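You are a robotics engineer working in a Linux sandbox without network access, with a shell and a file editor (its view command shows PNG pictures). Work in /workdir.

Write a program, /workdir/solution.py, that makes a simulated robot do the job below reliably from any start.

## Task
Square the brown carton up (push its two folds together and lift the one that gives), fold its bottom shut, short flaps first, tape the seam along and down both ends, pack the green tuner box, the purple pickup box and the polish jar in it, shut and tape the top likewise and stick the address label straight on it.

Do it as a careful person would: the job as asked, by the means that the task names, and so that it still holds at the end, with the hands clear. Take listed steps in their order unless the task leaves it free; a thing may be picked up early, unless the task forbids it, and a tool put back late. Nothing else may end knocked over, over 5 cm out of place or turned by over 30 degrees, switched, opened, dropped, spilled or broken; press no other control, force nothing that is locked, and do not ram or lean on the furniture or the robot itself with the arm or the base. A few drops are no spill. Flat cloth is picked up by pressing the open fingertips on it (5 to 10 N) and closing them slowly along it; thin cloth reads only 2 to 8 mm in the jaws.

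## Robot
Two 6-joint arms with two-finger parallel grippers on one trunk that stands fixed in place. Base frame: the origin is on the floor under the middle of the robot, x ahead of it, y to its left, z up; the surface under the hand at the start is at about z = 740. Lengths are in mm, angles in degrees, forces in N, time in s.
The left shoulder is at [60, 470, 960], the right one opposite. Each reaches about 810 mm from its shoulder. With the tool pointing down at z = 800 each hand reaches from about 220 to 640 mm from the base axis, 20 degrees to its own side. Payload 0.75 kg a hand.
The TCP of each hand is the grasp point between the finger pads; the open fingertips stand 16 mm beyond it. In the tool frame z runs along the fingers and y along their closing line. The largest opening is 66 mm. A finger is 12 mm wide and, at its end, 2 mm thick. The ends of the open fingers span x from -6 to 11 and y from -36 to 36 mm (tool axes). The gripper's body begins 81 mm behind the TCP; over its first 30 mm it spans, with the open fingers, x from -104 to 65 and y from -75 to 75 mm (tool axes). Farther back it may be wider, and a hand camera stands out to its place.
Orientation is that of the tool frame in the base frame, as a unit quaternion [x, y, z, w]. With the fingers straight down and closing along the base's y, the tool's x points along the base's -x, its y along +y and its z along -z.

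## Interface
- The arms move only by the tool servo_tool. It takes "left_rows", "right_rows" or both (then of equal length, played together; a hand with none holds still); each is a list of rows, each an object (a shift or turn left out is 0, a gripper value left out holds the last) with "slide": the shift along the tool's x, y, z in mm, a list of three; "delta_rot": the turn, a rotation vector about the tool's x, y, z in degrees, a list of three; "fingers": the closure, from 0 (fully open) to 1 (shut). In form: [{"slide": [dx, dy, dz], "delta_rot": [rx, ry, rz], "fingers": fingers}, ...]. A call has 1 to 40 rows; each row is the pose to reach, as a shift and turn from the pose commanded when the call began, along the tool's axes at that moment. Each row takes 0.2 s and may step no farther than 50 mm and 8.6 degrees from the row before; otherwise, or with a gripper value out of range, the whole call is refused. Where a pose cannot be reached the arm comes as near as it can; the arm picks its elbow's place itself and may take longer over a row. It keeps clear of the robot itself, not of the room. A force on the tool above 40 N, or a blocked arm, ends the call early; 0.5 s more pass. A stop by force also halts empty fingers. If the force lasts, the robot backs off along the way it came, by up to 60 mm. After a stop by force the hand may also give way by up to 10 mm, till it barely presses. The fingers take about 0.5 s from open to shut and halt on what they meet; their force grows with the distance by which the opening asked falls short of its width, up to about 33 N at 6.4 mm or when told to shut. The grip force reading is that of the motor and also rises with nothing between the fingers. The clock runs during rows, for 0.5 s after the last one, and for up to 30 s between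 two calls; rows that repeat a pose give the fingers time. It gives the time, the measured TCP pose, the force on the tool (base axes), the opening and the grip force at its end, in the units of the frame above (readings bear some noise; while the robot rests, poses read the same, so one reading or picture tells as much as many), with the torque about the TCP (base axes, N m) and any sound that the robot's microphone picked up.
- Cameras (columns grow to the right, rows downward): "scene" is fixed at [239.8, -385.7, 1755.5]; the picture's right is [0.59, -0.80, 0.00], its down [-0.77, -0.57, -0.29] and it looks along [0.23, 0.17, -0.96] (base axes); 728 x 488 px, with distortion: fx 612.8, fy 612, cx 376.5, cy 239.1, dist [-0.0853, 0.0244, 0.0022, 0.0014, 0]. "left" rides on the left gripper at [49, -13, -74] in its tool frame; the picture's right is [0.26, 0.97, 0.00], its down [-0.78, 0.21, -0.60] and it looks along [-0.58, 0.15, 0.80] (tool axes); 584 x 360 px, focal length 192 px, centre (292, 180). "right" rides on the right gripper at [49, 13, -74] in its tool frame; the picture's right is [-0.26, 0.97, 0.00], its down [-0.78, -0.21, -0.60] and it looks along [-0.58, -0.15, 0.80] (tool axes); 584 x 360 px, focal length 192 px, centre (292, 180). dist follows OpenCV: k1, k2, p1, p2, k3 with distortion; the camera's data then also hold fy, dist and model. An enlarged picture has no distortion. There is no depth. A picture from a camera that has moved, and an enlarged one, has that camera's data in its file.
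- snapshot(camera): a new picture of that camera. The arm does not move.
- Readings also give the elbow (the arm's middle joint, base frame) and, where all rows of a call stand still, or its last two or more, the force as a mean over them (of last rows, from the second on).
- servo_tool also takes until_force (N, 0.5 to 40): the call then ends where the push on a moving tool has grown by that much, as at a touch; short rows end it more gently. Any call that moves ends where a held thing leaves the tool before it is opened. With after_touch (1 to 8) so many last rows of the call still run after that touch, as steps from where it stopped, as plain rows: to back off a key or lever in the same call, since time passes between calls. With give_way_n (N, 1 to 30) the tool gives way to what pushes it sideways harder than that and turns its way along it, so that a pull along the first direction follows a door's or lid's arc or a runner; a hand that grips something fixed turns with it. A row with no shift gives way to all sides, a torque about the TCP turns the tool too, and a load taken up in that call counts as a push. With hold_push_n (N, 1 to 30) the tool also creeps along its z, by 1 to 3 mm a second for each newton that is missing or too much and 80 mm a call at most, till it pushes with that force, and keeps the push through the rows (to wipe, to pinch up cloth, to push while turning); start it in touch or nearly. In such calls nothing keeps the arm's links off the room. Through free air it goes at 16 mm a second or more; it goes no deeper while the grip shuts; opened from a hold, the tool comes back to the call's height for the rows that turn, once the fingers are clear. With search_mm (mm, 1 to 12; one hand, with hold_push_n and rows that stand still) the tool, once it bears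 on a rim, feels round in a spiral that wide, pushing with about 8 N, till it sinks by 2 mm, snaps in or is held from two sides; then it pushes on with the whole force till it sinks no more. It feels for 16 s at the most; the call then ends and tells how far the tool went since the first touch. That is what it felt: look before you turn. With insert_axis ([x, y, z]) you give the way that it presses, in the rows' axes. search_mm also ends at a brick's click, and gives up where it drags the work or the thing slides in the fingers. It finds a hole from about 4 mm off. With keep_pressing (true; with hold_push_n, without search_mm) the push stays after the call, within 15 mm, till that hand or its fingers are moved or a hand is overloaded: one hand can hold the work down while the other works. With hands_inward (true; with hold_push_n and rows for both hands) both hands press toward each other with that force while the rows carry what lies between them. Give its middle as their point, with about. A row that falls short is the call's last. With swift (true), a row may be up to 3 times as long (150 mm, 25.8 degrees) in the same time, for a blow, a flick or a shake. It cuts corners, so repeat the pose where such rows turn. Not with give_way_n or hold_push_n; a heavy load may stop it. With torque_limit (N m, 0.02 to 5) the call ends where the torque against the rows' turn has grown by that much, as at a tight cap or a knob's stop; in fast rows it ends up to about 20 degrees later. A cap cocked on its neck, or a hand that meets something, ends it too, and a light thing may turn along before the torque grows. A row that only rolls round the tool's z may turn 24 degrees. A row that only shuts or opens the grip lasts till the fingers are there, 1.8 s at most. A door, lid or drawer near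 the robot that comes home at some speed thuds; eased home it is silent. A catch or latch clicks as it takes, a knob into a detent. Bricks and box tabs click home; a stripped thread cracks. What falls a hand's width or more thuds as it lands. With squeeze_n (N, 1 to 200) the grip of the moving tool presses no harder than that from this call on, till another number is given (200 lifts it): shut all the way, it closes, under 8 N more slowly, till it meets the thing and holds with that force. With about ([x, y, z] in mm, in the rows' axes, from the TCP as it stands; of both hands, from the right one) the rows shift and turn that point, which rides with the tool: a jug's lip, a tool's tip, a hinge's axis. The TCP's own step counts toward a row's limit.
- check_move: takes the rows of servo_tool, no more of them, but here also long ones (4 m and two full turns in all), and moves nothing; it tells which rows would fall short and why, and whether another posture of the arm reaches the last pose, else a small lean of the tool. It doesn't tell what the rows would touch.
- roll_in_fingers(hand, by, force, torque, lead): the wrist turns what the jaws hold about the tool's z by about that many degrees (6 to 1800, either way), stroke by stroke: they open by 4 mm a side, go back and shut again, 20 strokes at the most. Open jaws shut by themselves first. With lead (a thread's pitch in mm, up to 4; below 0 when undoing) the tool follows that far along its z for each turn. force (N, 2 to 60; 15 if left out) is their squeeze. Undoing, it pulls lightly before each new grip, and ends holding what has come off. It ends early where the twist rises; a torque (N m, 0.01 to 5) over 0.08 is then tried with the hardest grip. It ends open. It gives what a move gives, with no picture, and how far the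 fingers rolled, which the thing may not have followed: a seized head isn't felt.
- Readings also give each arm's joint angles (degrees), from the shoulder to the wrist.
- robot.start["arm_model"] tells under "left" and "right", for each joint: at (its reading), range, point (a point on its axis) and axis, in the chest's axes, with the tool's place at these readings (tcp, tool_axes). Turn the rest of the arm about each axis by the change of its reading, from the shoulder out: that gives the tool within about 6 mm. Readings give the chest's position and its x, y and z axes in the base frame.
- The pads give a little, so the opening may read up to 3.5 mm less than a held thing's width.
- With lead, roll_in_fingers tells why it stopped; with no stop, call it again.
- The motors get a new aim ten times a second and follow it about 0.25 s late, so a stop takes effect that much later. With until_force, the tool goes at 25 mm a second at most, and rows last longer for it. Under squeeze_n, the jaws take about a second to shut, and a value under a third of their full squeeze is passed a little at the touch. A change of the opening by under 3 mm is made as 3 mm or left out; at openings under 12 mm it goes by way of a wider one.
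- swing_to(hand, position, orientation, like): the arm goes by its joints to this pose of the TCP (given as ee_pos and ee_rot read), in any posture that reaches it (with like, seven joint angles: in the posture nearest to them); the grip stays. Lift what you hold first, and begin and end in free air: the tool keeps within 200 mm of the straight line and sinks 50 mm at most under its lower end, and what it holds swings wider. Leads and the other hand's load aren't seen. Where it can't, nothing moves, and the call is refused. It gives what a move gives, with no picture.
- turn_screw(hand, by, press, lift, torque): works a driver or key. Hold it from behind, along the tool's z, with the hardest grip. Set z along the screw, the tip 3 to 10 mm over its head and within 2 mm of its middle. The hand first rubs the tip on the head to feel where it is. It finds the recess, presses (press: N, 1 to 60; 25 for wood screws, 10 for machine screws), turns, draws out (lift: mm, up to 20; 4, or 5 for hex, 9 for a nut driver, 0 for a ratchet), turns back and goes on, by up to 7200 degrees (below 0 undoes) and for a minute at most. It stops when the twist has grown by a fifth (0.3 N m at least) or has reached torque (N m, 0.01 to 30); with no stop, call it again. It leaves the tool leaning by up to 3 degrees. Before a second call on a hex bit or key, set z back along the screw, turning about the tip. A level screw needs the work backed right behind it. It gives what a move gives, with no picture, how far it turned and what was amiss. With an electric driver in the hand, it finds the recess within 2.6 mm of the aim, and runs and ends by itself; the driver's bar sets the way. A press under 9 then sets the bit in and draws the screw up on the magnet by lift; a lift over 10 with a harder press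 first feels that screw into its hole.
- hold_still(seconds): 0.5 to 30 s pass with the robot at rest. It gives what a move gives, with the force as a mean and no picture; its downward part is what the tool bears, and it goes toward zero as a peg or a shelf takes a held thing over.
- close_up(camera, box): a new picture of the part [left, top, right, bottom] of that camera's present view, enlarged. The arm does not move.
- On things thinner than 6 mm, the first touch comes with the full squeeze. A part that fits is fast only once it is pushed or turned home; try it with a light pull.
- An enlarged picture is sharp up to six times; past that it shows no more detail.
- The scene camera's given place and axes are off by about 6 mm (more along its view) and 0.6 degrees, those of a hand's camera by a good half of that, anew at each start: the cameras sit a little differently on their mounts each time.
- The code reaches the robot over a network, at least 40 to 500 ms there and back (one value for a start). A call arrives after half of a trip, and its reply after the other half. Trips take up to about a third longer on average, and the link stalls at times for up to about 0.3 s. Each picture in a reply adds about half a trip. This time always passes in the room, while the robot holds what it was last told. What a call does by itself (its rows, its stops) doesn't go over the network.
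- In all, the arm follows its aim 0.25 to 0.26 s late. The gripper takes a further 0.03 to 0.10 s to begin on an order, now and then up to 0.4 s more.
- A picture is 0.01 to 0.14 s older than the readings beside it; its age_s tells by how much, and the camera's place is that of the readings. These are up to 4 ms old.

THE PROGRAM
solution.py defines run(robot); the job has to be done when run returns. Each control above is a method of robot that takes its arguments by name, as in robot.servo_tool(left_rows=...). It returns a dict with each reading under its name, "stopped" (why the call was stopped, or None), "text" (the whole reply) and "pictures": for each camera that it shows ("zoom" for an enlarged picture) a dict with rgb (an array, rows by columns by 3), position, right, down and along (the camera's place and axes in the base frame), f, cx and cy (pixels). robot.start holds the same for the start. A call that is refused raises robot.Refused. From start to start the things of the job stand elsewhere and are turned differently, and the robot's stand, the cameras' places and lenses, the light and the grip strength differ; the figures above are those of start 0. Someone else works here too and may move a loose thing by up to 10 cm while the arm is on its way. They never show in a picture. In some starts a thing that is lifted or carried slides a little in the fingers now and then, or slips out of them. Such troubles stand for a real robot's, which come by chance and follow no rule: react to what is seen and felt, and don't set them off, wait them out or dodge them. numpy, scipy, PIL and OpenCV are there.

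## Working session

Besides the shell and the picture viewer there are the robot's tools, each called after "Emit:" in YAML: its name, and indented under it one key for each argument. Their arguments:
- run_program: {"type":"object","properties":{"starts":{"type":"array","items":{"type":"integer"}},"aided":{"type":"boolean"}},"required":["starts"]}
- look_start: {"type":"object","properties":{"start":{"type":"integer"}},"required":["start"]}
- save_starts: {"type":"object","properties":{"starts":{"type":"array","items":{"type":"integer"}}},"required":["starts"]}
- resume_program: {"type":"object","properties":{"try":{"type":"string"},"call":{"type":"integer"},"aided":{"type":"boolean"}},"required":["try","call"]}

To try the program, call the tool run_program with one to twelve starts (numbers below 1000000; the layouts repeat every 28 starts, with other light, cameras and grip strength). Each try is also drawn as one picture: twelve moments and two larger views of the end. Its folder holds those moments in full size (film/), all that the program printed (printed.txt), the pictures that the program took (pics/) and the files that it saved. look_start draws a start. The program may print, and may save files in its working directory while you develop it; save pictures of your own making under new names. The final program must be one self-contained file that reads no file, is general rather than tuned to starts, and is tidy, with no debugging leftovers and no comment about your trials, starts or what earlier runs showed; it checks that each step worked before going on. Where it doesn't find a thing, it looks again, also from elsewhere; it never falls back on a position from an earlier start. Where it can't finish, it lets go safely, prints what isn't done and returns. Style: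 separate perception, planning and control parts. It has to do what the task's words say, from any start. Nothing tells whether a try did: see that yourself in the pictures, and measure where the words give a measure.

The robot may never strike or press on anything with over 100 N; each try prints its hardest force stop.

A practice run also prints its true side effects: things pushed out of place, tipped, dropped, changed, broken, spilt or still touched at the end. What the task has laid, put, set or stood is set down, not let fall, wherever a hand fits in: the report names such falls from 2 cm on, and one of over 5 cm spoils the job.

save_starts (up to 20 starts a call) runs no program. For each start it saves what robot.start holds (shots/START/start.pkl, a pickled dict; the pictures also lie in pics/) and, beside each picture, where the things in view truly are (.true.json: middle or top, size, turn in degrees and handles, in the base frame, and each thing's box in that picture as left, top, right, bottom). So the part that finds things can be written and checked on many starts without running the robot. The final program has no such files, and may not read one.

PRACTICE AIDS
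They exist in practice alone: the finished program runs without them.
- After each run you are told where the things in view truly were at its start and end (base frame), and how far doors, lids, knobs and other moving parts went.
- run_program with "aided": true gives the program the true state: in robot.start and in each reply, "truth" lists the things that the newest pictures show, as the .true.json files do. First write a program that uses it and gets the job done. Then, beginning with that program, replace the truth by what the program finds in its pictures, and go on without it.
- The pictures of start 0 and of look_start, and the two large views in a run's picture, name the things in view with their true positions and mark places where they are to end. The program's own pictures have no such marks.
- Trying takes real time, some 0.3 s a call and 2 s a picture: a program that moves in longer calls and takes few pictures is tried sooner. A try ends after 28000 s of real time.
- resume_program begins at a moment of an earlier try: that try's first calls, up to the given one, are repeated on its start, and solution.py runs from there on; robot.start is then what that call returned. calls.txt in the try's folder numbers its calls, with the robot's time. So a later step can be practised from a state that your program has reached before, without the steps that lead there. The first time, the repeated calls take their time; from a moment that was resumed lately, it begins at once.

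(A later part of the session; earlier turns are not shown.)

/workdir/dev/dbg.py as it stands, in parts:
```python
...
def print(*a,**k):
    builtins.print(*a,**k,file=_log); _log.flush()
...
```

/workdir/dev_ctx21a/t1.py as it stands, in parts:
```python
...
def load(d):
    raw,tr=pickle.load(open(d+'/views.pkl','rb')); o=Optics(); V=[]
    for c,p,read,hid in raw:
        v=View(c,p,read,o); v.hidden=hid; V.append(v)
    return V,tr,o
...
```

```bash
cd /workdir; cat dev/dbg.py | cut -c1-220; grep -n "stand_up\|plan_tipping" runs/099_start*/log.txt | cut -c1-220 | head -40
```

```text
import pickle, time, sys, builtins, base64, traceback
np.set_printoptions(precision=1, suppress=True, linewidth=200)
_log=open('log.txt','w')
def print(*a,**k):
    builtins.print(*a,**k,file=_log); _log.flush()
def I(v): return ','.join('%d'%round(x) for x in v)
BY_START={}; RESUME=None; STAGES=[]; TRUTH={}; JOB=None; VERBOSE=False
_notes=open('notes.txt','w')
_states=open('states.pkl','wb')
STOPS_SEEN=[]
class Proxy:
    def __init__(s,robot): s._r=robot; s.start=robot.start; s.n=0; s.Refused=getattr(robot,'Refused',KeyError)
    def __getattr__(s,k):
        f=getattr(s._r,k)
        def g(*a,**kw):
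            r=f(*a,**kw); s.n+=1
            t=r.get('truth',[]); t=t if isinstance(t,list) else t.get('things',[])
            for x in t: TRUTH[x['name'].replace('brown carton ','').replace(' flap','')]=dict(x,n=s.n)
            if r.get('stopped'):
                print('   !%d %s'%(s.n,r['stopped'][:230]))
                if 'force' in r['stopped']:
                    STOPS_SEEN.append(s.n)
                    if len([n for n in STOPS_SEEN if n>s.n-12])==2: raise Trouble('dev: force stops')
            for l in r['text'].split('\n'):
                if l.startswith('heard'): (l.replace('rip','').replace('snap','').strip(', ')!='heard:') and print('   ',s.n,l[:60])
                elif k in('servo_tool','swing_to') and l.strip() and not re.match(r'(left|right)(_| joints allow)|t:|chest|stop',l): print('   note',s.n,l[:200])
            return r
        return g
def truth(tag='',fresh=True,cam='scene'):
    n0=JOB.rig.robot.n-(0 if fresh else 6)
    if fresh: JOB.rig.robot.snapshot(camera=cam)
    T={k:t for k,t in TRUTH.items() if t['n']>n0}; g=lambda n: '%d'%T[n]['now'] if n in T else '-'; o=[]
    if 'brown carton' in T: t=T['brown carton']; o.append('C %s y%s t%s'%(I(t['centre']),t.get('yaw'),t.get('tilt')))
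    o.append('wall '+(g('right wall') if 'right wall' in T else g('left wall')))
    for e in ('bottom','top'):
        v=[g('%s %s'%(k,e)) for k in ('left','right','front','back')]
        if any(x not in '-0' for x in v): o.append(e[0].upper()+'lrfb '+','.join(v))
    print('     ~',tag,'; '.join(o))
def show(tag='',*hands):
    rig=JOB.rig; r=rig.reply; s='[%s] #%d t=%.0f'%(tag,rig.robot.n,r['t'])
    for h in hands or HANDS:
        A=rig.arm[h]
        s+=' | %s %s lag %s F %s w %.0f'%(h[0].upper(),I(apply(A.at,(0,0,16))),I(A.lag),I(A.force),A.width)+(' q '+I(A.q) if margin(A.q)<15 or A.q[2]<45 else '')
    print(s)
def zoom(P,half,cam='scene'):
    v=JOB.sight.view(cam); u=v.project(np.asarray(P,float)); T=v.pose(); h=max(30,half*v.f[0]/max(30,(P-T[:3,3])@T[:3,2])); H,W=v.rgb.shape[:2]; h=min(h,H/2); w=h*W/H
    x,y=np.clip(u[0],w,W-w),np.clip(u[1],h,H-h); JOB.rig.robot.close_up(camera=cam,box=[int(x-w),int(y-h),int(x+w),int(y+h)])
TRUE={'tape gun':'red tape gun','flat carton':'brown carton'}
def err(t):
    x=TRUTH.get(TRUE.get(t.name,t.name))
    if x is None or t.values is None: return '?'
    p=np.array(x['centre'][:2],float); y=x['yaw']+(90 if t.name in('flat carton','label feeder') else 0)
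    if t.name=='tape gun': p=p+(rz(y)@vec(36,8,0))[:2]
    return I([*(t.values[:2]-p),0 if 'jar' in t.name else wrapped(t.values[2]-y,180)])
_locate=locate
def locate(views,thing,middle,reach):
    ok=_locate(views,thing,middle,reach)
    if not ok or VERBOSE: print('   locate #%d'%JOB.rig.robot.n,thing.name,ok,err(thing))
    return ok
def dump(name):
    j=JOB; d={k:v for k,v in j.__dict__.items() if k not in('rig','sight','things','views')}
    import io
    st=dict(name=name,n=j.rig.robot.n,arms={h:a.__dict__ for h,a in j.rig.arm.items()},optics=j.sight.optics.__dict__,things={k:(t.values,t.z) for k,t in j.things.items()},job=freeze(d),truth=TRUTH)
    pickle.dump(st,_states); _states.flush()
def freeze(x):
    if isinstance(x,dict): return {k:freeze(v) for k,v in x.items()}
    if isinstance(x,list): return [freeze(v) for v in x]
    if type(x).__name__ in('Block','Carton'): return ('obj',type(x).__name__,x.__dict__)
    return x
def thaw(x):
    if isinstance(x,dict): return {k:thaw(v) for k,v in x.items()}
    if isinstance(x,list): return [thaw(v) for v in x]
    if isinstance(x,tuple) and len(x)==3 and isinstance(x[0],str) and x[0]=='obj':
        o=object.__new__(globals()[x[1]]); o.__dict__.update(x[2]); return o
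    return x
def restore(robot,st):
    global JOB
    JOB=j=Job(Proxy(robot))
    if st:
        for h in HANDS: j.rig.arm[h].__dict__.update(st['arms'][h])
        j.sight.optics.__dict__.update(st['optics']); j.__dict__.update(thaw(st['job'])); TRUTH.update(st['truth']); j.rig.robot.n=st['n']
        for k,(v,z) in st['things'].items(): j.things[k].values,j.things[k].z=v,z
    return j
def run(robot):
    j=restore(robot,pickle.loads(base64.b64decode(RESUME)) if RESUME else None)
    for name in BY_START.get(tuple(robot.start['left_ee_pos']),STAGES):
        t=time.process_time()
        try: (globals()[name](j) if name.startswith('x_') else getattr(j,name)())
        except Exception as e:
            print('FAILED',name,'#%d'%j.rig.robot.n,repr(e),' < '.join('%s:%d'%(f.name,f.lineno) for f in traceback.extract_tb(e.__traceback__)[::-1][:5])); truth('end'); show('end')
            builtins.print('FAILED',name,repr(e))
            if type(robot).__name__=='Mock': raise
            return
        if name=='survey': print('  err',' '.join('%s %s'%(k[:5],err(t)) for k,t in j.things.items() if 'carton' not in k),'carton',true_carton(),'|',j.rig.arm['left'].offset,j.rig.arm['right'].offset)
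        truth('%s done #%d t=%.0f cpu %.0f:'%(name,j.rig.robot.n+1,j.rig.reply['t'],time.process_time()-t)); dump(name)
_moves=open('moves.pkl','wb'); _drive=Rig.drive
def _d(self,joints,*a,**k):
    r=_drive(self,joints,*a,**k)
    for h in joints:
        A=self.arm[h]
        if not r['stopped']: pickle.dump(dict(h=h,want=A.want,drag=A.drag,q=A.q,read=A.read,cmd=A.order(A.want,A.drag,A.push),push=A.push,F=A.force,w=A.width,n=self.robot.n,step=joints[h][-1]-joints[h][-2] if len(joints[
    return r
Rig.drive=_d

def true_carton():
    t=TRUTH.get('brown carton'); c=JOB.carton
    if t is None or t['n']<JOB.rig.robot.n-4: return '?'
    p=np.array(t['centre'],float); yaw=t['yaw']+90
    w=TRUTH.get('right wall') or TRUTH.get('left wall'); a=w['now']
    if c.z!=Carton.LYING: p=p+rz(yaw)@vec(88.5*np.sin(np.radians(a)),-85*np.cos(np.radians(a)),0)*(1 if c.z==Carton.BOTTOM_UP else -1)
    return I([*(c.values[:2]-p[:2]),wrapped(c.values[2]-yaw,180),c.values[3]-a])
_fit_carton=fit_carton; LAST=[]
def fit_carton(*a,**k):
    r=_fit_carton(*a,**k); LAST.append('%.2f'%r[1]); return r
_see=Job.see_carton
def see(self,*a,**k):
    LAST.clear()
    try: return _see(self,*a,**k)
    finally: print('   see #%d'%self.rig.robot.n,*LAST,I(self.carton.values),'err',true_carton())
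Job.see_carton=see

def keep(name,views,*extra):
    with open('keep_%s.pkl'%name,'ab') as f: pickle.dump(([{k:(v.__dict__ if k=='optics' else v) for k,v in w.__dict__.items() if k not in('scores','tones')} for w in views],extra),f)
AIDED=lambda: bool(TRUTH)
def wrap(name,after,cls=Job):
    f=getattr(cls,name)
    def g(self,*a,**k):
        r=f(self,*a,**k); after(self,r,*a); return r
    setattr(cls,name,g)
def fmt(x):
    if isinstance(x,(tuple,list)): return '('+' '.join(fmt(v) for v in x)+')'
    if isinstance(x,dict): return fmt(list(x.values()))
    if isinstance(x,np.ndarray): return I(x[:3,3]) if x.shape==(4,4) else I(x.ravel()[:8])
    return '%.3g'%x if isinstance(x,(float,int)) else str(x)
_best=best
def best(options,cost,what,limit=4.0):
    r=_best(options,cost,what,limit)
    if what not in('look','watch the carton','reach the platform') and sys._getframe(2).f_code.co_name!='cost': print('plan',what[:18],fmt(r)[:70],'%.1f'%cost(r))
    return r
_nearest=nearest
def nearest(hand,T,q):
    r=_nearest(hand,T,q); d=gap(forward(hand,r),T)
    if d[0]>3 or d[1]>2: print('   nearest',hand,I(d),I(r))
    return r
for _n,_h in dict(lift_fold=(),bend_corners=('right',),pull_square=(),fold_right=('right',),pin_right=('right',),fold_left=('left',),hand_over=(),fold_long=('left',),steady=('left',),take_gun=('right',)).items():
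    wrap(_n,lambda j,r,*a,n=_n,h=_h:(show(n,*h),AIDED() and truth()))
wrap('ease_off',lambda j,r,h:print('   ease',I(j.rig.arm[h].lag),'%.0f'%-j.rig.arm[h].push[2]))
wrap('bend_back',lambda j,r,*a:show('bend_back','left'))
wrap('take_over',lambda j,r,*a:show('take_over','right'))
wrap('put',lambda j,r,h,*a:show('put',h))
wrap('press_down',lambda j,r,h,*a:print('   press',h[0],I(j.rig.arm[h].lag),'%.0f'%-j.rig.arm[h].push[2]))
wrap('follow_carton',lambda j,r,*a:(print('   follow #%d'%j.rig.robot.n,*LAST[-1:],I(j.carton.values),'err',true_carton())))
def show_gun(j,r,U,*a):
    rig=j.rig; A=rig.arm['right']; g=inv(U)@A.at@inv(j.on_gun)
    print('  gun #%d U%s %s phi %.0f lag %s w %.0f'%(rig.robot.n,I([(U-j.carton.seam)[:3,3]@U[:3,0]]),I(apply(g,ROLLER)),np.degrees(np.arctan2(-g[0,0],-g[2,0])),I(A.lag@U[:3,:3]),A.width),*re.findall('rip|snap',''.join(r
wrap('roll',show_gun)
_fit_gun=fit_gun
def fit_gun(views,hand,grasp):
    r=_fit_gun(views,hand,grasp); D=r[0]@inv(grasp); D=inv(r[0])@grasp; print('   gunfit',I(D[:3,3]),I(rotvec(D[:3,:3])),'%.2f'%r[1]); return r
_whole=tape_is_whole
def tape_is_whole(views,c):
    U=c.seam; r=_whole(views,c); J=lambda v:I(np.nan_to_num(100*v,nan=-99))
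    print('  TAPE',r,*['%s %s'%(n,J(tape_shown(views,apply(U,lattice((k*123.5,),(0,),np.arange(-4,-70,-8))),U[:3,1],k*U[:3,0]))) for n,k in(('R',-1),('L',1))],'T min',J(tape_shown(views,apply(U,lattice(np.linspace(-114,1
    keep('tape',views,c.values,c.z)
    if type(JOB.rig.robot._r).__name__!='Mock': zoom(apply(U,(125,0,-20)),90,'left'); zoom(apply(U,(-125,0,-20)),90,'right')
    return r

wrap('see_label',lambda j,r,F:print('   label #%d'%j.rig.robot.n,I(r[0]),'%.2f'%r[1],'at',I(F[:3,3]),'%.0f'%heading(F[:,0]),*[TRUTH.get('address label',{}).get(k) for k in('centre','yaw','tilt')]))
wrap('label',lambda j,r:type(j.rig.robot._r).__name__!='Mock' and zoom(j.carton.seam[:3,3],130))
wrap('carry',lambda j,r,*a:r or print('  LOST',a[1].name,I(j.lost)))
wrap('lower',lambda g,r,*a:r or show('BLOCKED',a[0]),Rig)
_fallen=locate_fallen
def locate_fallen(views,box):
    _fallen(views,box); print('   fallen',box.name,box.size,'on end' if box.stance[2,0]>0.5 else '',err(box))
runs/099_start16/log.txt:25:     ~ stand_up done #152 t=292 cpu 1: C 330,-236,876 y-46.0 t90; wall 80; Blrfb 0,0,1,-1
runs/099_start29/log.txt:25:     ~ stand_up done #156 t=334 cpu 1: C 342,-240,876 y-46.0 t90; wall 83; Blrfb 0,0,1,-1
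runs/099_start30/log.txt:25:     ~ stand_up done #154 t=320 cpu 2: C 328,-253,876 y-44.0 t90; wall 82; Blrfb 1,0,1,-1
runs/099_start31/log.txt:25:     ~ stand_up done #154 t=294 cpu 1: C 333,-252,876 y-24.0 t90; wall 66; Blrfb 1,0,0,0; Tlrfb -,-,1,-
runs/099_start35/log.txt:25:     ~ stand_up done #147 t=304 cpu 1: C 348,-249,876 y-37.0 t90; wall 73; Blrfb 1,0,1,0; Tlrfb -1,-,-,-
runs/099_start42/log.txt:25:     ~ stand_up done #153 t=278 cpu 1: C 303,-238,876 y-70.0 t90; wall 86; Blrfb 0,0,1,-1
runs/099_start43/log.txt:22:     ~ stand_up done #136 t=285 cpu 2: C 332,-251,876 y-47.0 t90; wall 83; Blrfb 0,0,1,-1
runs/099_start54/log.txt:34:     ~ stand_up done #191 t=388 cpu 2: C 332,-215,876 y-41.0 t90; wall 80; Blrfb 0,0,1,0
runs/099_start84/log.txt:26:     ~ stand_up done #158 t=314 cpu 1: C 326,-250,876 y-47.0 t90; wall 83; Blrfb 0,0,1,-1
```

```bash
cd /workdir; for d in runs/099_start* runs/097_start22 runs/102_start50 runs/103_start50; do echo $d $(grep -B2 "plan stand the" $d/log.txt | grep "plan stand\|see #" | cut -c1-90 | tr '\n' '|'); done; cat dev/t9.py; sed -n 170,378p dev/base.py
```

```text
runs/099_start16 see #135 0.98 418,-151,1,71,1,1,1,0 err 3,2,0,0|plan stand the carton u ((360 -230 40) (1 50 28 0)) 0.9|
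runs/099_start29 see #138 0.97 434,-262,-1,72,0,0,0,0 err -1,0,0,0|plan stand the carton u ((360 -230 40) (1 50 28 0)) 0.9|
runs/099_start30 see #137 0.96 424,-188,-2,74,0,0,0,-1 err -1,6,0,0|plan stand the carton u ((360 -230 40) (1 50 28 0)) 0.9|
runs/099_start31 see #137 0.91 438,-233,8,72,0,2,1,0 err 4,-6,-1,0|plan stand the carton u ((360 -230 40) (1 50 28 0)) 0.9|
runs/099_start35 see #130 0.99 459,-112,-14,71,2,1,1,0 err 2,6,0,0|plan stand the carton u ((390 -230 40) (1 50 20 0)) 0.6|
runs/099_start42 see #136 0.97 453,-58,3,71,1,1,0,0 err -1,-1,0,0|plan stand the carton u ((350 -230 20) (-1 50 28 0)) 0.4|
runs/099_start43 see #118 0.95 420,-235,-7,73,1,0,0,-1 err -1,3,0,0|plan stand the carton u ((360 -230 40) (1 50 28 0)) 0.9|
runs/099_start50
runs/099_start54 see #173 0.97 455,-274,-2,71,1,0,0,0 err -3,-1,0,0|plan stand the carton u ((390 -170 40) (1 50 5 0)) 0.3|
runs/099_start84 see #141 0.93 442,-215,-1,71,0,1,1,1 err 0,1,0,0|plan stand the carton u ((360 -230 40) (1 50 28 0)) 0.9|
runs/097_start22 see #200 0.71 464,-203,-25,71,0,0,1,0 err -4,-5,-1,0|plan stand the carton u ((360 -230 40) (1 50 20 0)) 0.2| see #205 0.73 464,-203,-25,70,-1,1,1,0 err -4,-5,-1,0| see #214 0.68 0.68 0.68 510,-225,-36,53,0,0,2,0 err -4,-5,-1,0|plan stand the carton u ((350 -230 20) (-1 15 28 0)) 0.3| see #219 0.56 0.56 0.56 510,-225,-36,53,0,0,2,-3 err -4,-5,-1,0| see #228 0.77 510,-225,-36,31,1,1,2,-1 err -4,-5,-1,0|plan stand the carton u ((350 -230 20) (-1 15 28 0)) 0.3| see #243 0.75 510,-224,-36,31,1,1,2,0 err -4,-4,-1,0|plan stand the carton u ((350 -230 20) (-1 15 28 0)) 0.3| see #258 0.74 511,-225,-36,30,2,1,2,1 err -3,-5,-1,0|plan stand the carton u ((350 -230 20) (-1 15 28 0)) 0.3|
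runs/102_start50 see #181 0.74 475,-185,-27,72,1,-1,-1,0 err -3,-4,-1,0|plan stand the carton u ((350 -230 20) (-1 50 28 0)) 0.6| see #188 0.58 0.58 0.58 475,-185,-27,72,1,-1,-1,-4 err -3,-4,-1,0| see #197 0.66 0.66 0.65 506,-185,-20,72,1,-1,-1,-1 err -2,-4,-1,0|plan stand the carton u ((360 -230 40) (1 50 20 0)) 0.2|
runs/103_start50 see #153 0.72 457,-204,-13,72,1,0,-1,0 err -3,-3,-1,0|plan stand the carton u ((390 -170 40) (1 50 5 0)) 0.1|
import os,sys; os.chdir('/workdir/tmp')
exec(open('/workdir/solution.py').read())
from builtins import print
np.set_printoptions(precision=0,suppress=True)
LAY=pickle.load(open('layouts.pkl','rb'))
def blocks_of(L):
    T=things_of_the_job(); out=[]
    for k in ('tape gun','label feeder','leaflet'): T[k].values=np.array(LAY[L][k],float); out+=T[k].blocks
    return out
def tr(f,*a):
    try: return f(*a)
    except Trouble as e: return 'NO '+str(e)
def kept(path):
    out=[]
    with open(path,'rb') as f:
        try:
            while True:
                ws,extra=pickle.load(f); vs=[]
                for w in ws:
                    v=object.__new__(View); v.__dict__.update(w); v.optics=Optics(); v.optics.__dict__.update(w['optics']); v.scores={}
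                    l=np.log(cv2.GaussianBlur(v.rgb.astype(np.float32),(0,0),0.7)+6); v.tones=np.dstack([l[...,0]-l[...,1],l[...,2]-l[...,1],l[...,1]]); vs.append(v)
                out.append((vs,*extra))
        except EOFError: return out
def draw(v,sets,P=None,half=90,k=4):
    im=cv2.resize(v.rgb[...,::-1],None,fx=k,fy=k,interpolation=cv2.INTER_CUBIC); im=np.ascontiguousarray((255*(im/255.)**0.75).astype(np.uint8))
    for solids,c in sets:
        for s in solids:
            px=(v.project(s)+.5)*k-.5; cv2.polylines(im,[np.round(px[hull(px)]).astype(np.int32)],True,c,1)
    if P is None: return im
    u=(v.project(P)*k).astype(int); h=half*k; im=cv2.copyMakeBorder(im,h,h,h,h,0); u=np.clip(u,0,(im.shape[1]-2*h,im.shape[0]-2*h)); return im[u[1]:u[1]+2*h,u[0]:u[0]+2*h]
def why(hand,path,flip=0):
    path=path[:1]+route(path[0],path[1:],40,10)
    first=postures(hand,path[0]); qs=follow(hand,path,first[flip]) if first else None
    if qs is None: return 'far'
    P=np.vstack([apply(T,hand_points()) for T in path])
    v={'J%d:'%(i+1):np.minimum(qs[:,i]-LOW[i],HIGH[i]-qs[:,i]).min() for i in range(6)}
    v.update(elb=qs[:,2].min()-18,fold=160-qs[:,2].max(),w=np.abs(qs[:,4]).min()-4,pl=PLATFORM.distance(P).min()-8,po=POST.distance(P).min(),st=60-np.abs(np.diff(qs,axis=0)).max())
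    k=min(v,key=v.get); return '%s%d'%(k,v[k])+('/%d'%qs[:,2].min() if qs[:,2].min()<62 else '')
exec(sys.argv[1])
        return np.concatenate([apply(D, (0, 0, 16)) - (0, 0, 16), 3 * rotvec(D[:3, :3]), 0.02 * (v - q)])

    found = least_squares(miss, np.clip(q, low + 0.1, high - 0.1), bounds=(low, high), max_nfev=30)
    if np.linalg.norm(found.fun[:6]) > 60:
        raise Trouble('the %s hand cannot reach' % hand)
    return found.x


STIFFNESS = vec(2.5, 5.0, 4.0, 1.0, 1.5, 0.5)


def torques(hand, q, loads):
    """Joint torques in N m from forces, each given as (link, point in the link's frame, force)."""
    frames, s = links(hand, q), SIDE[hand]
    upper, fore, wrist, tool = frames
    axes = np.array([-s * Z, upper[:3, 1], upper[:3, 1], -s * fore[:3, 2], wrist[:3, 1], -s * tool[:3, 2]])
    points = np.array([F[:3, 3] for F in (upper, upper, fore, wrist, wrist, tool)])
    total = np.zeros(6)
    for link, point, force in loads:
        n = (2, 4, 5, 6)[link]
        total[:n] += (axes * np.cross(apply(frames[link], point) - points, force)).sum(1)[:n] / 1000
    return total


WEIGHTS = [(0, (20, 0, 205), -7.75 * Z), (1, (0, 0, 186), -7.16 * Z), (2, (0, 0, 46), -1.13 * Z), (3, (-5, 0, -90), -5.89 * Z)]


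def refined(hand, q, position):
    """Joint readings, made to agree with the finer reading of the hand's position."""
    p = forward(hand, q)[:3, 3]
    J = np.column_stack([(forward(hand, q + 0.1 * e)[:3, 3] - p) / 0.1 for e in np.eye(6)])
    return q + J.T @ np.linalg.solve(J @ J.T + np.eye(3), np.asarray(position, float) - p)


class Arm:
    """One arm: where it truly is, where it is wanted, and the order that makes up for offsets, sag and friction."""

    def __init__(self, hand):
        self.hand = hand
        self.offset = np.zeros(6)
        self.bias = np.zeros(6)
        self.drag = np.zeros(6)
        self.push, self.point, self.load = np.zeros(3), vec(0, 0, 16), []
        self.read = self.want = self.sent = None
        self.in_step = False

    @property
    def q(self):
        return self.read + self.offset

    @property
    def at(self):
        return forward(self.hand, self.q)

    @property
    def goal(self):
        return forward(self.hand, self.want)

    @property
    def lag(self):
        return self.goal[:3, 3] - self.at[:3, 3]

    def stay(self):
        self.want, self.sent, self.drag, self.push = self.q, forward(self.hand, self.read), np.zeros(6), np.zeros(3)
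        self.in_step = False

    def order(self, q, drag, push):
        weight = torques(self.hand, q, WEIGHTS)
        sag = vec(0, 0.17, -0.1, 0, 0, 0) - vec(0, 0.25, 0, 0.79, 1.0, 0) * weight
        friction = vec(0.2, 0.56 + 0.07 * abs(weight[1]), 0.4, 0.23, 0.24, 0.2)
        effort = torques(self.hand, q, [(3, self.point, push)] + self.load) / STIFFNESS
        return np.clip(q - self.offset + sag + effort + self.bias + drag * friction, LOW + 0.3, HIGH - 0.3)

    def orders(self, qs, pushes):
        want, drag, out = self.want, self.drag, []
        for q, push in zip(qs, pushes):
            drag = np.clip(drag + (q - want) / 0.25, -1, 1)
            want = q
            out.append((want, drag, push, forward(self.hand, self.order(q, drag, push))))
        return out


class Rig:
    """The two arms, driven by true poses."""

    def __init__(self, robot):
        self.robot = robot
        self.arm = {h: Arm(h) for h in HANDS}
        self.take(robot.start)
        for arm in self.arm.values():
            arm.stay()

    def take(self, reply):
        short = re.search(r'.*out of reach.*', reply['text'])
        self.reply = reply = dict(reply, stopped=reply.get('stopped') or (short and short.group()))
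        for h, arm in self.arm.items():
            arm.read = refined(h, np.delete(np.array(reply[h + '_joint angles'], float), 2), reply[h + '_ee_pos'])
            arm.force = np.array(reply.get(h + '_mean force', reply[h + '_force']), float)
            arm.width = reply[h + '_grip_width']
        return reply

    def goal(self, hand):
        return self.arm[hand].goal

    def at(self, hand):
        return self.arm[hand].at

    def play(self, paths, fingers=None, **options):
        """Takes the hands through their poses, one pose a row."""
        joints = {h: list(accumulate(path, lambda q, T: nearest(h, T, q), initial=self.arm[h].want))[1:] for h, path in paths.items()}
        return self.drive(joints, fingers, **options)

    def drive(self, joints, fingers=None, push=None, loose=False, **options):
        """Plays joint angles; push gives the force that a hand is to exert at the end, or one for each row."""
        n, plan = max(len(qs) for qs in joints.values()), {}
        for h, qs in joints.items():
            arm = self.arm[h]
            forces = np.asarray((push or {}).get(h, arm.push), float)
            forces = np.linspace(arm.push, forces, n + 1)[1:] if forces.ndim == 1 else forces
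            plan[h] = arm.orders(qs + qs[-1:] * (n - len(qs)), forces)
        grips = [{h: {'fingers': float(np.ravel(f)[min(i, np.size(f) - 1)])} for h, f in (fingers or {}).items()} for i in range(n)]
        first = 0
        while first < n:
            steps, last, rows = [], {h: self.arm[h].sent for h in plan}, {}
            for i in range(first, min(first + 40, n)):
                k = max(len(line(last[h], plan[h][i][3], 48.0, 8.3)) for h in plan)
                steps += [(i, j + 1 == k, {h: blend(last[h], plan[h][i][3], (j + 1) / k) for h in plan}) for j in range(k)]
                last = steps[-1][2]
            for h in plan:
                moves = [(i, inv(self.arm[h].sent) @ sent[h]) for i, _, sent in steps[:40]]
                rows[h + '_rows'] = [{'slide': D[:3, 3].tolist(), 'delta_rot': rotvec(D[:3, :3]).tolist(), **grips[i].get(h, {})} for i, D in moves]
            reply = self.take(self.robot.servo_tool(**rows, **options))
            stop = reply['stopped'] or ''
            row = re.search(r'row (\d+)', stop)
            i, reached, sent = steps[min(int(row.group(1)) if row else 40, 40, len(steps)) - 1]
            first = i + reached
            for h in plan:
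                self.arm[h].want, self.arm[h].drag, self.arm[h].push, self.arm[h].sent = *plan[h][i][:3], sent[h]
            if stop:
                self.recover(stop, plan)
                if not (loose and 'left the tool' in stop):
                    break
        self.reply = reply
        return reply

    def recover(self, stop, moving):
        """After a stop both arms are told to stay where they are: one that was not at fault takes up its push again."""
        for h, arm in self.arm.items():
            if h + ' hand' in stop or list(moving) == [h]:
                arm.stay()
            elif 'out of reach' not in stop:
                arm.sent, arm.in_step = forward(h, arm.read), False
        for h, arm in self.arm.items():
            if h not in moving and arm.push.any() and 'out of reach' not in stop:
                self.drive({h: [arm.want]})

    def move(self, hand, *targets, mm=30.0, deg=7.0, fingers=None, push=None, **options):
        path = route(self.goal(hand), targets, mm, deg)
        return self.play({hand: path}, None if fingers is None else {hand: fingers}, push=None if push is None else {hand: push}, **options)

    def touch(self, hand, way, distance, give=4.0, step=3.0):
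        """Steps on from free air till the hand stays behind by give; tells whether it met something."""
        arm, way = self.arm[hand], unit(way)
        least = np.inf
        for _ in range(int(np.ceil(distance / step))):
            self.move(hand, shifted(arm.goal, step * way))
            least = min(least, arm.lag @ way)
            if self.reply['stopped'] or arm.lag @ way > least + give:
                return True
        return False

    def both(self, L, R, mm=30.0, deg=7.0, fingers=None, **options):
        ends = {'left': L, 'right': R}
        n = max(len(line(self.goal(h), T, mm, deg)) for h, T in ends.items())
        return self.play({h: [blend(self.goal(h), T, (i + 1) / n) for i in range(n)] for h, T in ends.items()}, fingers, **options)

    def grip(self, hand, closure, rows=3, **options):
        return self.drive({hand: [self.arm[hand].want] * rows}, {hand: closure}, **options)

    def swing(self, hand, q):
        arm = self.arm[hand]
        drag = np.clip((q - arm.q) / 0.25, -1, 1)
        order = arm.order(q, drag, np.zeros(3))
        T = forward(hand, order)
        try:
            reply = self.take(self.robot.swing_to(hand=hand, position=T[:3, 3].tolist(), like=np.insert(order, 2, 0.0).tolist(),
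                                                  orientation=Rotation.from_matrix(T[:3, :3]).as_quat().tolist()))
        except self.robot.Refused:
            return arm.stay()
        arm.want, arm.drag, arm.push, arm.sent, arm.in_step = q, drag, np.zeros(3), T, True
        if reply['stopped']:
            arm.stay()

    def lower(self, hand, *targets, mm=15.0):
        """Takes a hand down from pose to pose while nothing is in its way; tells whether it got through."""
        return all(not self.move(hand, T, mm=mm)['stopped'] and self.arm[hand].lag[2] > -9 for T in targets)

    def trim(self, hand):
        """In free air: takes what the arm still lags, as under a load, into its later orders."""
        arm = self.arm[hand]
        arm.bias = np.clip(arm.bias + arm.want - arm.q, -6, 6)


def route(A, targets, mm=30.0, deg=7.0):
    path = []
    for B in targets:
        path += line(A, B, mm, deg)
        A = B
    return path
```

```bash
cd /workdir; cat dev/mv.py; python3 dev/mv.py runs/097_start22 200 212; echo; python3 dev/mv.py runs/103_start50 153 166;echo; python3 dev/mv.py runs/099_start35 130 141; head -3 runs/097_start22/log.txt | cut -c1-250; head -3 runs/099_start35/log.txt | cut -c1-250; grep -A4 "plan stand" runs/103_start50/log.txt | cut -c1-200
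```

```text
import sys,pickle,os
d,a,b=sys.argv[1],int(sys.argv[2]),int(sys.argv[3])
exec(open('/workdir/dev/base.py').read())
np.set_printoptions(precision=0,suppress=True,linewidth=200)
with open(d+'/moves.pkl','rb') as f:
    try:
        while True:
            m=pickle.load(f)
            if a<=m['n']<=b:
                W,A=forward(m['h'],m['want']),forward(m['h'],m['q']); print(m['n'],m['h'][0],'tip',apply(A,(0,0,16)),'lag',W[:3,3]-A[:3,3],'turn %.0f'%gap(W,A)[1],'F',m['F'],'w %.0f'%m['w'],'q',m['q'],'x',100*A[:3,0])
    except EOFError: pass
202 r tip [385. -33. 964.] lag [ 1.  0. -1.] turn 0 F [ -5. -18.   1.] w 46 q [ 75.  45.  62. -68.  93. 110.] x [-31.  15. -94.]
206 r tip [409. -99. 875.] lag [ 1.  0. -2.] turn 0 F [ 4. 15. -7.] w 46 q [ 70.  44.  84. -71.  82. 128.] x [-31.  15. -94.]
207 r tip [410. -99. 876.] lag [ 1.  1. -3.] turn 0 F [ 4. 14. -6.] w 0 q [ 70.  44.  85. -71.  82. 128.] x [-31.  14. -94.]
208 r tip [410. -99. 876.] lag [ 0.  1. -3.] turn 0 F [ 1.  6. -5.] w 46 q [ 70.  44.  85. -71.  82. 128.] x [-31.  14. -94.]
209 r tip [385. -33. 875.] lag [ 0.  0. -2.] turn 0 F [ -3. -17.   3.] w 46 q [ 75.  53.  65. -68.  89. 120.] x [-31.  14. -94.]
211 r tip [ 417. -505. 1118.] lag [-0.  1.  1.] turn 0 F [12. -5.  4.] w 46 q [-27.   3.  81.  38. 105. -99.] x [-14. -77. -63.]

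155 l tip [ 408.   88. 1159.] lag [1. 1. 1.] turn 0 F [ 0.  1. -6.] w 0 q [ 38.  12.  62.  26.  77. -42.] x [-13.  77. -63.]
157 r tip [336. -53. 968.] lag [ 0.  2. -1.] turn 0 F [1. 3. 4.] w 46 q [ 82.  37.  89. -83.  91. 126.] x [  -8.    2. -100.]
161 r tip [ 384. -106.  880.] lag [-0.  1. -3.] turn 0 F [-2.  0. -0.] w 46 q [ 74.  43. 100. -89.  85. 143.] x [  -8.    2. -100.]
162 r tip [ 385. -106.  880.] lag [-1.  1. -3.] turn 0 F [-1. -4.  1.] w 0 q [ 74.  43. 100. -89.  85. 143.] x [  -8.    2. -100.]
163 r tip [ 385. -107.  881.] lag [-1.  1. -3.] turn 0 F [-2. -4.  1.] w 46 q [ 74.  43. 100. -89.  85. 143.] x [  -8.    2. -100.]
164 r tip [337. -52. 879.] lag [-1.  1. -2.] turn 0 F [ -1. -12.   5.] w 46 q [ 82.  49.  88. -83.  90. 137.] x [  -8.    2. -100.]
166 r tip [ 414. -501. 1117.] lag [ 1. -1.  3.] turn 0 F [12. -6.  4.] w 46 q [ -27.    2.   82.   39.  105. -100.] x [-14. -76. -63.]

132 l tip [ 416.  134. 1120.] lag [ 1.  2. -1.] turn 0 F [-10.   8.  -6.] w 0 q [ 31.   6.  77.  30.  71. -52.] x [-14.  77. -63.]
133 r tip [341.  44. 967.] lag [ 0. -0. -4.] turn 0 F [ -2. -23.   1.] w 47 q [ 82.  52.  48. -69.  92. 102.] x [-33.   9. -94.]
137 r tip [386. -20. 874.] lag [-0.  2. -1.] turn 0 F [ 3. 16. -7.] w 47 q [ 76.  49.  75. -73.  79. 121.] x [-33.   8. -94.]
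138 r tip [388. -19. 880.] lag [-1.  0. -7.] turn 1 F [ 1.  5. -4.] w 2 q [ 75.  48.  75. -74.  79. 122.] x [-33.   9. -94.]
139 r tip [399.  26. 880.] lag [-2.  2. -7.] turn 0 F [ -6. -22.   6.] w 2 q [ 75.  58.  55. -72.  82. 111.] x [-33.   8. -94.]
140 r tip [ 343. -108.  985.] lag [  3.  -0. -14.] turn 2 F [-11. -10.   6.] w 2 q [ 50.  37.  48.   4. 113.  11.] x [-73. -61.  32.]
141 r tip [ 346. -110.  973.] lag [ 0.  2. -2.] turn 0 F [-12. -14.  -4.] w 47 q [ 50.  39.  48.   4. 114.  11.] x [-72. -60.  35.]
  err tape  -7,-6,0 label 1,-5,0 leafl ? green 0,-2,-1 purpl 0,-3,-1 polis 4,1,0 carton -3,-4,-1,0 | [ 1.  -0.4  0.  -0.7 -1.  -0.4] [-0.1  0.  -0.1  1.8 -0.2  0.5]
     ~ survey done #30 t=66 cpu 3: wall 2
plan reach the green tu (0,0,26 0) 0.0
  err tape  6,5,1 label 3,6,0 leafl ? green 0,7,1 purpl 1,4,1 polis 1,5,0 carton 3,5,0,0 | [ 0.6 -0.1  0.  -2.9  0.9 -0.1] [-0.5 -0.5  0.3  2.8 -1.  -1.9]
     ~ survey done #30 t=72 cpu 3: wall 2
plan reach the green tu (0,0,26 0) 0.0
plan stand the carton u ((390 -170 40) (1 50 5 0)) 0.1
   see #160 0.68 0.68 0.67 456,-204,-13,73,1,1,-1,0 err -4,-3,-1,1
   see #169 0.67 0.67 0.67 506,-231,-26,58,1,0,-1,1 err -4,-4,-1,0
FAILED stand_up #169 Trouble('no way to square the carton') best:1094 < best:2753 < lift_fold:1955 < g:2744 < square_up:2006
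     ~ end C 510,-227,742 y-115.0 t0; wall 58; Blrfb 1,0,-,0
```

```bash
cd /workdir; ls -d runs/*start22 runs/*start50 runs/*start78 2>/dev/null; for d in runs/*start22 runs/*start50; do echo == $d; grep "see #\|done\|FAILED" $d/log.txt | cut -c1-110 | head -12; done | head -90; ls shots | tr '\n' ' '; python3 - <<'E'
import json,glob
for s in (22,21,5):
    for f in glob.glob(f'/workdir/shots/{s}/pics/*scene*.true.json'):
        t=json.load(open(f)); t=t if isinstance(t,list) else t.get('things',t)
        print(s,[ (x['name'],x.get('size'),x.get('centre'),x.get('yaw')) for x in t if x['name']=='brown carton'])
E
```

```text
runs/097_start22
runs/099_start50
runs/102_start50
runs/103_start50
== runs/097_start22
     ~ survey done #30 t=66 cpu 3: wall 2
     ~ clear_table done #72 t=157 cpu 4: wall 2
   see #77 0.81 497,-173,-26,1,0,-1,-2,4 err -3,-5,-1,-1
   see #90 0.76 493,-157,-28,2,0,-1,-1,4 err -3,-5,-1,0
   see #95 0.81 494,-157,-28,1,0,-2,-3,6 err -2,-5,-1,-1
   see #109 0.77 488,-151,-26,2,0,-2,-3,5 err -3,-5,-1,0
   see #114 0.80 489,-151,-26,1,1,-2,-3,6 err -2,-5,-1,-1
   see #127 0.77 487,-151,-26,2,1,-2,-3,5 err -2,-5,-1,0
   see #132 0.82 487,-151,-26,1,1,-3,-3,6 err -2,-5,-1,-1
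   see #145 0.78 484,-145,-23,2,1,-3,-3,4 err -3,-4,-1,0
   see #150 0.69 0.69 0.69 484,-145,-23,3,1,-2,-2,5 err -3,-4,-1,1
   see #200 0.71 464,-203,-25,71,0,0,1,0 err -4,-5,-1,0
== runs/099_start50
     ~ survey done #30 t=77 cpu 3: C 500,-168,742 y-115.0 t0; wall 2
FAILED clear_table #142 Trouble('the purple pickup box is not to be seen') look_for:1708 < see:1714 < pick:174
== runs/102_start50
     ~ x_tipped done #51 t=224 cpu 1: C 500,-168,742 y-115.0 t0; wall -
   see #57 0.73 498,-171,-26,2,0,0,0,1 err -2,-3,-1,0
   see #71 0.72 488,-151,-26,2,-1,0,1,2 err -3,-3,0,0
   see #76 0.72 492,-151,-27,1,-1,-1,-1,5 err 1,-3,-1,-1
   see #90 0.72 488,-150,-26,2,-1,0,1,3 err -2,-3,-1,0
   see #95 0.74 490,-150,-27,1,-1,-1,-2,5 err 0,-3,-2,-1
   see #109 0.71 487,-148,-25,2,-1,0,0,3 err -2,-3,-1,0
   see #114 0.73 490,-148,-26,1,-1,-1,-1,5 err 1,-3,-2,-1
   see #128 0.72 486,-148,-25,2,-1,0,1,3 err -3,-3,-1,0
   see #133 0.67 0.67 0.67 488,-150,-25,2,-1,-1,-1,4 err -1,-5,-1,0
   see #181 0.74 475,-185,-27,72,1,-1,-1,0 err -3,-4,-1,0
     ~ square_up done #182 t=510 cpu 62: C 478,-181,742 y-116.0 t0; wall 71
== runs/103_start50
     ~ x_tipped done #51 t=225 cpu 1: C 500,-168,742 y-115.0 t0; wall 2
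   see #57 0.72 498,-171,-26,2,0,0,1,2 err -2,-3,-1,0
   see #71 0.73 491,-151,-27,2,-1,0,1,2 err -2,-3,-1,0
   see #76 0.75 493,-150,-27,2,-1,-1,0,2 err 0,-2,-1,0
   see #99 0.72 468,-142,-10,2,-1,1,0,2 err -2,-2,-1,0
   see #104 0.68 0.68 0.67 465,-141,-8,2,0,2,0,4 err -5,-1,1,0
   see #153 0.72 457,-204,-13,72,1,0,-1,0 err -3,-3,-1,0
     ~ square_up done #154 t=431 cpu 28: C 460,-201,742 y-102.0 t0; wall 72
   see #160 0.68 0.68 0.67 456,-204,-13,73,1,1,-1,0 err -4,-3,-1,1
   see #169 0.67 0.67 0.67 506,-231,-26,58,1,0,-1,1 err -4,-4,-1,0
FAILED stand_up #169 Trouble('no way to square the carton') best:1094 < best:2753 < lift_fold:1955 < g:2744 < 
0 1 10 11 12 13 14 15 16 17 18 19 2 20 21 22 23 24 25 26 27 3 4 5 6 7 8 9 22 []
21 [('brown carton', [240.0, 101.0, 4.0], [484.0, -165.0, 742.0], -70.0)]
5 [('brown carton', [240.0, 101.0, 4.0], [491.0, -70.0, 742.0], -85.0)]
```

```bash
cd /workdir; cat tmp/sheet.py; ls runs/103_start50/pics | tail -24 | tr '\n' ' '; sed -n 1,229p dev/find.py | grep -n "def " ; cat dev/eye.py | sed -n 1,210p
```

```text
import sys
exec(open('/workdir/dev/pic.py').read())
from PIL import Image, ImageDraw
def sheet(items,cols=2,w=584,out='/workdir/tmp/m.jpg'):
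    ims=[]
    for it in items:
        d,n=it[:2]; f=pic('/workdir/runs/'+d,n); im=Image.open(f).convert('RGB')
        if len(it)>2: im=im.crop(it[2])
        im=im.resize((w,int(im.height*w/im.width)),Image.LANCZOS); ImageDraw.Draw(im).text((4,4),'%s #%d'%(d,n),fill=(255,255,0)); ims.append(im)
    h=max(i.height for i in ims); rows=(len(ims)+cols-1)//cols
    S=Image.new('RGB',(cols*w,rows*h))
    for i,im in enumerate(ims): S.paste(im,((i%cols)*w,(i//cols)*h))
    S.save(out,quality=88)
224_scene.json 224_scene.png 227_left.json 227_left.png 228_right.json 228_right.png 229_scene.json 229_scene.png 230_scene.json 230_scene.png 234_left.json 234_left.png 235_right.json 235_right.png 236_scene.json 236_scene.png 243_left.json 243_left.png 244_right.json 244_right.png 245_scene.json 245_scene.png 246_scene.json 246_scene.png 1:def fingertip_parts(_):
13:    def __init__(self, name, solids, patches, turns, boxes):
18:    def frame(self):
22:    def blocks(self):
25:    def parts(self, values):
32:    def __init__(self, name):
36:    def lay(self, size, on_end=False):
44:def things_of_the_job():
59:def search(views, thing, middle, reach, cell=4.0):
87:def locate(views, thing, middle, reach):
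100:def locate_leaflet(views, leaflet, middle, reach):
110:def shown_area(views, thing):
120:def locate_fallen(views, box):
131:def search_carton(views, guess, reach, turn):
147:def fit_carton(views, guess, flaps=3.0):
155:def fit_gun(views, hand, grasp):
157:    def gun_frame(v):
160:    def parts(v):
170:def fit_label(views, F):
177:def tape_shown(views, points, across, normal):
189:def tape_is_whole(views, carton):
199:    def __init__(self, rig):
202:    def view(self, camera):
218:    def calibrate(self, things, views, open_views, reaches):
ERRORS = {'left': vec(1.5, 1, 1, 3, 3, 3, 2.5, 2.5, 5, 0.3, 0.3, 0.3), 'scene': vec(5, 5, 12, 0.6, 0.6, 0.6)}
ERRORS['right'] = ERRORS['left']

# Tests of a colour: weights on log(red/green), log(blue/green) and log(green), each less the table's; the values for 'not' and 'surely'.
COLOURS = {'brown': [((1, -1, 0), 0.07, 0.33)], 'red': [((1, 0.3, 0), 0.3, 0.7)], 'dark': [((0, 0.5, -1), 0.2, 0.7)],
           'white': [((-0.5, 0.5, 1), 0.05, 0.45)],
           'green tuner box': [((-1, -0.3, 0), 0.1, 0.3), (Y, -0.7, -0.45)],
           'purple pickup box': [((1.3, 1, 0), 0.14, 0.36), (X, -0.02, 0.06), (Y, 0.02, 0.1)],
           'polish jar': [((-1.2, -1, 0), 0.2, 0.6), (X, -0.16, -0.05)]}


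def hull(points):
    return cv2.convexHull(points.astype(np.float32), returnPoints=False).ravel()


def sample(image, px, outside=0.0):
    px = px.astype(np.float32).reshape(len(px), -1, 2)
    return cv2.remap(image, px[..., 0], px[..., 1], cv2.INTER_LINEAR, borderMode=cv2.BORDER_CONSTANT, borderValue=outside)


class View:
    """A picture, with what is known of the camera that took it."""

    def __init__(self, camera, picture, read, optics):
        self.camera, self.read, self.optics = camera, read, optics
        rgb = np.ascontiguousarray(picture['rgb'][..., :3])
        self.f = vec(picture['f'], picture.get('fy', picture['f']))
        self.middle = vec(picture['cx'], picture['cy']) - 0.5
        if np.any(picture.get('dist', 0)):
            K = np.array([[self.f[0], 0, self.middle[0]], [0, self.f[1], self.middle[1]], [0, 0, 1]])
            rgb = cv2.undistort(rgb, K, np.array(picture['dist'], float))
        self.rgb = rgb
        axes = Rotation.from_matrix(np.column_stack([picture[k] for k in ('right', 'down', 'along')])).as_matrix()
        self.mount = pose(picture['position'], axes)
        if camera in HANDS:
            self.mount = inv(forward(camera, read)) @ self.mount
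        light = np.log(cv2.GaussianBlur(rgb.astype(np.float32), (0, 0), 0.7) + 6)
        self.tones = np.dstack([light[..., 0] - light[..., 1], light[..., 2] - light[..., 1], light[..., 1]])
        self.hidden = np.zeros(rgb.shape[:2], np.uint8)
        self.scores = {}

    def pose(self, error=None):
        e = self.optics.error[self.camera] if error is None else error
        T = self.mount @ pose(e[-6:-3], from_rotvec(e[-3:]))
        return T if self.read is None else forward(self.camera, self.read + e[:6]) @ T

    def from_tool(self):
        """The same picture, for things that are given in the tool frame."""
        view = copy.copy(self)
        view.read, view.hidden = None, np.zeros_like(self.hidden)
        return view

    def project(self, points, T=None):
        T = self.pose() if T is None else T
        P = (np.asarray(points, float) - T[:3, 3]) @ T[:3, :3]
        return P[..., :2] / np.maximum(P[..., 2:], 8.0) * self.f + self.middle

    def cover(self, solids, T=None):
        T = self.pose() if T is None else T
        mask = np.zeros(self.rgb.shape[:2], np.uint8)
        for solid in solids:
            if ((solid - T[:3, 3]) @ T[:3, 2]).max() > 8:
                px = np.clip(self.project(solid, T), -20000, 20000)
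                cv2.fillConvexPoly(mask, np.round(px[hull(px)] * 8).astype(np.int32), 1, shift=3)
        return mask

    def hide(self, solids, rim=5):
        self.hidden |= cv2.dilate(self.cover(solids), np.ones((2 * rim + 1,) * 2, np.uint8))

    def hide_robot(self, solids):
        """Hides the dark pixels where these solids may be."""
        self.hide(solids, 9)
        maybe, self.hidden = self.hidden, self.hidden.copy()
        dark = cv2.dilate((self.score('dark') > 0.5).astype(np.uint8), np.ones((5, 5), np.uint8))
        self.hidden = maybe & dark

    def table_tones(self):
        px = self.project(lattice(np.arange(400, 620, 8), np.arange(-750, 380, 8), (TABLE,)))
        tones = sample(self.tones, px)[:, 0][sample(self.hidden, px, 1)[:, 0] == 0]
        if len(tones) < 100:
            tones = self.tones[self.hidden == 0]
        tones = tones[tones[:, 2] > np.percentile(tones[:, 2], 80) - 0.45]
        warm = tones[:, 0] - tones[:, 1]
        return np.median(tones[np.abs(warm - np.percentile(warm, 30, method='nearest')) < 0.08], axis=0)

    def score(self, colour):
        """For each pixel, from 0 to 1, how surely it has this colour."""
        if colour not in self.scores:
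            if 'table' not in self.scores:
                here = self.table_tones()
                self.scores['table'] = np.append(self.optics.cast.setdefault(self.camera, here[:2]), here[2])
            tones = self.tones - self.scores['table']
            s = np.min([np.clip((tones @ weights - none) / (sure - none), 0, 1) for weights, none, sure in COLOURS[colour]], axis=0).astype(np.float32)
            if colour in ITEMS or colour == 'white':
                s = cv2.morphologyEx(s, cv2.MORPH_CLOSE, np.ones((3, 3), np.uint8))
                filled = np.zeros(s.shape, np.uint8)
                for contour in cv2.findContours((s > 0.6).astype(np.uint8), cv2.RETR_EXTERNAL, cv2.CHAIN_APPROX_SIMPLE)[0]:
                    cv2.fillConvexPoly(filled, cv2.convexHull(contour), 1)
                s = np.maximum(s, cv2.erode(filled, np.ones((3, 3), np.uint8)))
            self.scores[colour] = s
        return self.scores[colour]

    def outline(self, solids, T, step=4.0):
        """Points on the outline of some convex solids: two corners' numbers, the share of the second, and the outward normal."""
        corners, first, rows = np.vstack(solids), 0, []
        px, depth = self.project(corners, T), (corners - T[:3, 3]) @ T[:3, 2]
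        for solid in solids:
            ring = first + hull(px[first:first + len(solid)])
            centre = px[ring].mean(0)
            first += len(solid)
            for a, b in zip(ring, np.roll(ring, -1)):
                d = px[b] - px[a]
                length = np.hypot(*d)
                if min(depth[a], depth[b]) > 20 and length > 1.0:
                    n = vec(d[1], -d[0]) / length
                    count = int(np.clip(length / step + 0.5, 1, 60))
                    rows += [(a, b, (i + 0.5) / count, *(n if n @ (px[a] - centre) > 0 else -n)) for i in range(count)]
        rows = np.array(rows).reshape(-1, 5)
        ends, share, normals = rows[:, :2].astype(int), rows[:, 2:3], rows[:, 3:]
        if not len(rows):
            return ends, share, normals
        at = self.project(between(corners, ends, share), T)
        blocked = self.cover(solids, T) | self.hidden
        keep = (sample(blocked, at + 2 * normals, 1) + sample(blocked, at + 4 * normals, 1) + sample(self.hidden, at - 2 * normals, 1))[:, 0] == 0
        return ends[keep], share[keep], normals[keep]

    def edges(self, colour, at, normals, reach):
        """How far along each normal the colour ends, and whether it plainly does."""
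        ts = np.arange(-reach - 1, reach + 1.01, 0.5)
        px = at[:, None] + ts[None, :, None] * normals[:, None]
        w, score = max(1.5, reach / 5) * normals[:, None], self.score(colour)
        fall = sample(score, px - w) - sample(score, px + w) + 0.5 * (sample(score, px - 2 * w) - sample(score, px + 2 * w))
        fall *= (sample(self.hidden, px - 2 * w, 1) + sample(self.hidden, px + 2 * w, 1)) == 0
        best = np.argmax(fall * np.exp(-0.5 * (ts / reach) ** 2), axis=1)
        peak = fall[np.arange(len(at)), best]
        weights = np.maximum(fall - 0.6 * peak[:, None], 0) * (np.abs(ts - ts[best][:, None]) <= max(3, reach / 2.5)) + 1e-9
        shift = (weights * ts).sum(1) / weights.sum(1)
        if reach <= 4:
            for _ in range(2):
                tones = sample(self.tones, at[:, None] + (shift[:, None] + np.arange(-3, 3.1, 0.5))[..., None] * normals[:, None])
                level = np.exp(tones[..., 2]) if colour in ('dark', 'white') else tones @ COLOURS[colour][0][0]
                inside, outside = level[:, :2].mean(1, keepdims=True), level[:, -2:].mean(1, keepdims=True)
                share = np.clip((level[:, 2:-2] - outside) / (inside - outside + 1e-9), -0.2, 1.2)
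                shift = shift + np.clip(4.5 * (share.mean(1) - 0.5), -1, 1)
        return shift, peak > 0.45


def between(corners, ends, share):
    return corners[ends[:, 0]] * (1 - share) + corners[ends[:, 1]] * share


class Optics:
    """What has been learnt of the cameras: the errors of their places, and their colour casts."""

    def __init__(self):
        self.error = {c: np.zeros(len(spread)) for c, spread in ERRORS.items()}
        self.cast = {}


class Model:
    """A thing in some views: parts(values) gives its solids by colour; the values are expected within spread."""

    def __init__(self, parts, values, spread, views):
        self.parts, self.views = parts, views
        self.values, self.spread = np.array(values, float), np.array(spread, float)
        self.expected = self.values.copy()
        self.agreement, self.seen = 0.0, 0

    def measure(self, reach, calibrate):
        """For each view: how far the edges lie off the outline, and how that changes with the values and the camera's errors."""
        variants = [self.parts(v) for v in [self.values] + list(self.values + 0.05 * np.eye(len(self.values)))]
        good = total = 0
        for view in self.views:
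            T, error = view.pose(), view.optics.error[view.camera]
            moved = [view.pose(error + 0.05 * e) for e in np.eye(len(error))] if calibrate else []
            for colour, solids in variants[0].items():
                ends, share, normals = view.outline(solids, T)
                if len(ends):
                    points = between(np.vstack(solids), ends, share)
                    at = view.project(points, T)
                    shift, plain = view.edges(colour, at, normals, reach)
                    good, total = good + np.sum(plain & (np.abs(shift) < 2)), total + len(at)
                    others = [view.project(between(np.vstack(v[colour]), ends, share), T) for v in variants[1:]]
                    others += [view.project(points, M) for M in moved]
                    yield view.camera, shift[plain], ((np.array(others) - at) * normals).sum(2).T[plain] / 0.05
        self.agreement, self.seen = good / max(total, 1), int(good)


def fit(models, reaches=(24, 16, 10, 6, 4, 3, 3), optics=None):
    """Moves the models, and the cameras of the optics if given, till the outlines lie on the colours' edges."""
    cameras = list(ERRORS) if optics else []
    blocks = [m.values for m in models] + [optics.error[c] for c in cameras]
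    starts = np.cumsum([0] + [len(b) for b in blocks])
    spread = np.concatenate([m.spread for m in models] + [ERRORS[c] for c in cameras])
    expected = np.concatenate([m.expected for m in models] + [0 * ERRORS[c] for c in cameras])
    for reach in reaches:
        J, r = [np.zeros((0, len(spread)))], [np.zeros(0)]
        for i, model in enumerate(models):
            for camera, shift, change in model.measure(reach, bool(optics)):
                columns = [i] + ([len(models) + cameras.index(camera)] if optics else [])
                J.append(np.zeros((len(shift), len(spread))))
                J[-1][:, np.concatenate([np.arange(starts[k], starts[k + 1]) for k in columns])] = change
                r.append(shift)
        J, r, step = np.vstack(J), np.concatenate(r), np.zeros(len(spread))
        for scale in (reach, reach / 2, reach / 4, reach / 4):
            w = 1 / (1 + ((r - J @ step) / scale) ** 2) ** 2 / (0.8 * reach) ** 2
            step = np.linalg.solve(J.T @ (J * w[:, None]) + np.diag(spread ** -2.0),
                                   J.T @ (w * r) + (expected - np.concatenate(blocks)) / spread ** 2)
        for block, first in zip(blocks, starts):
            block += step[first:first + len(block)]
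```

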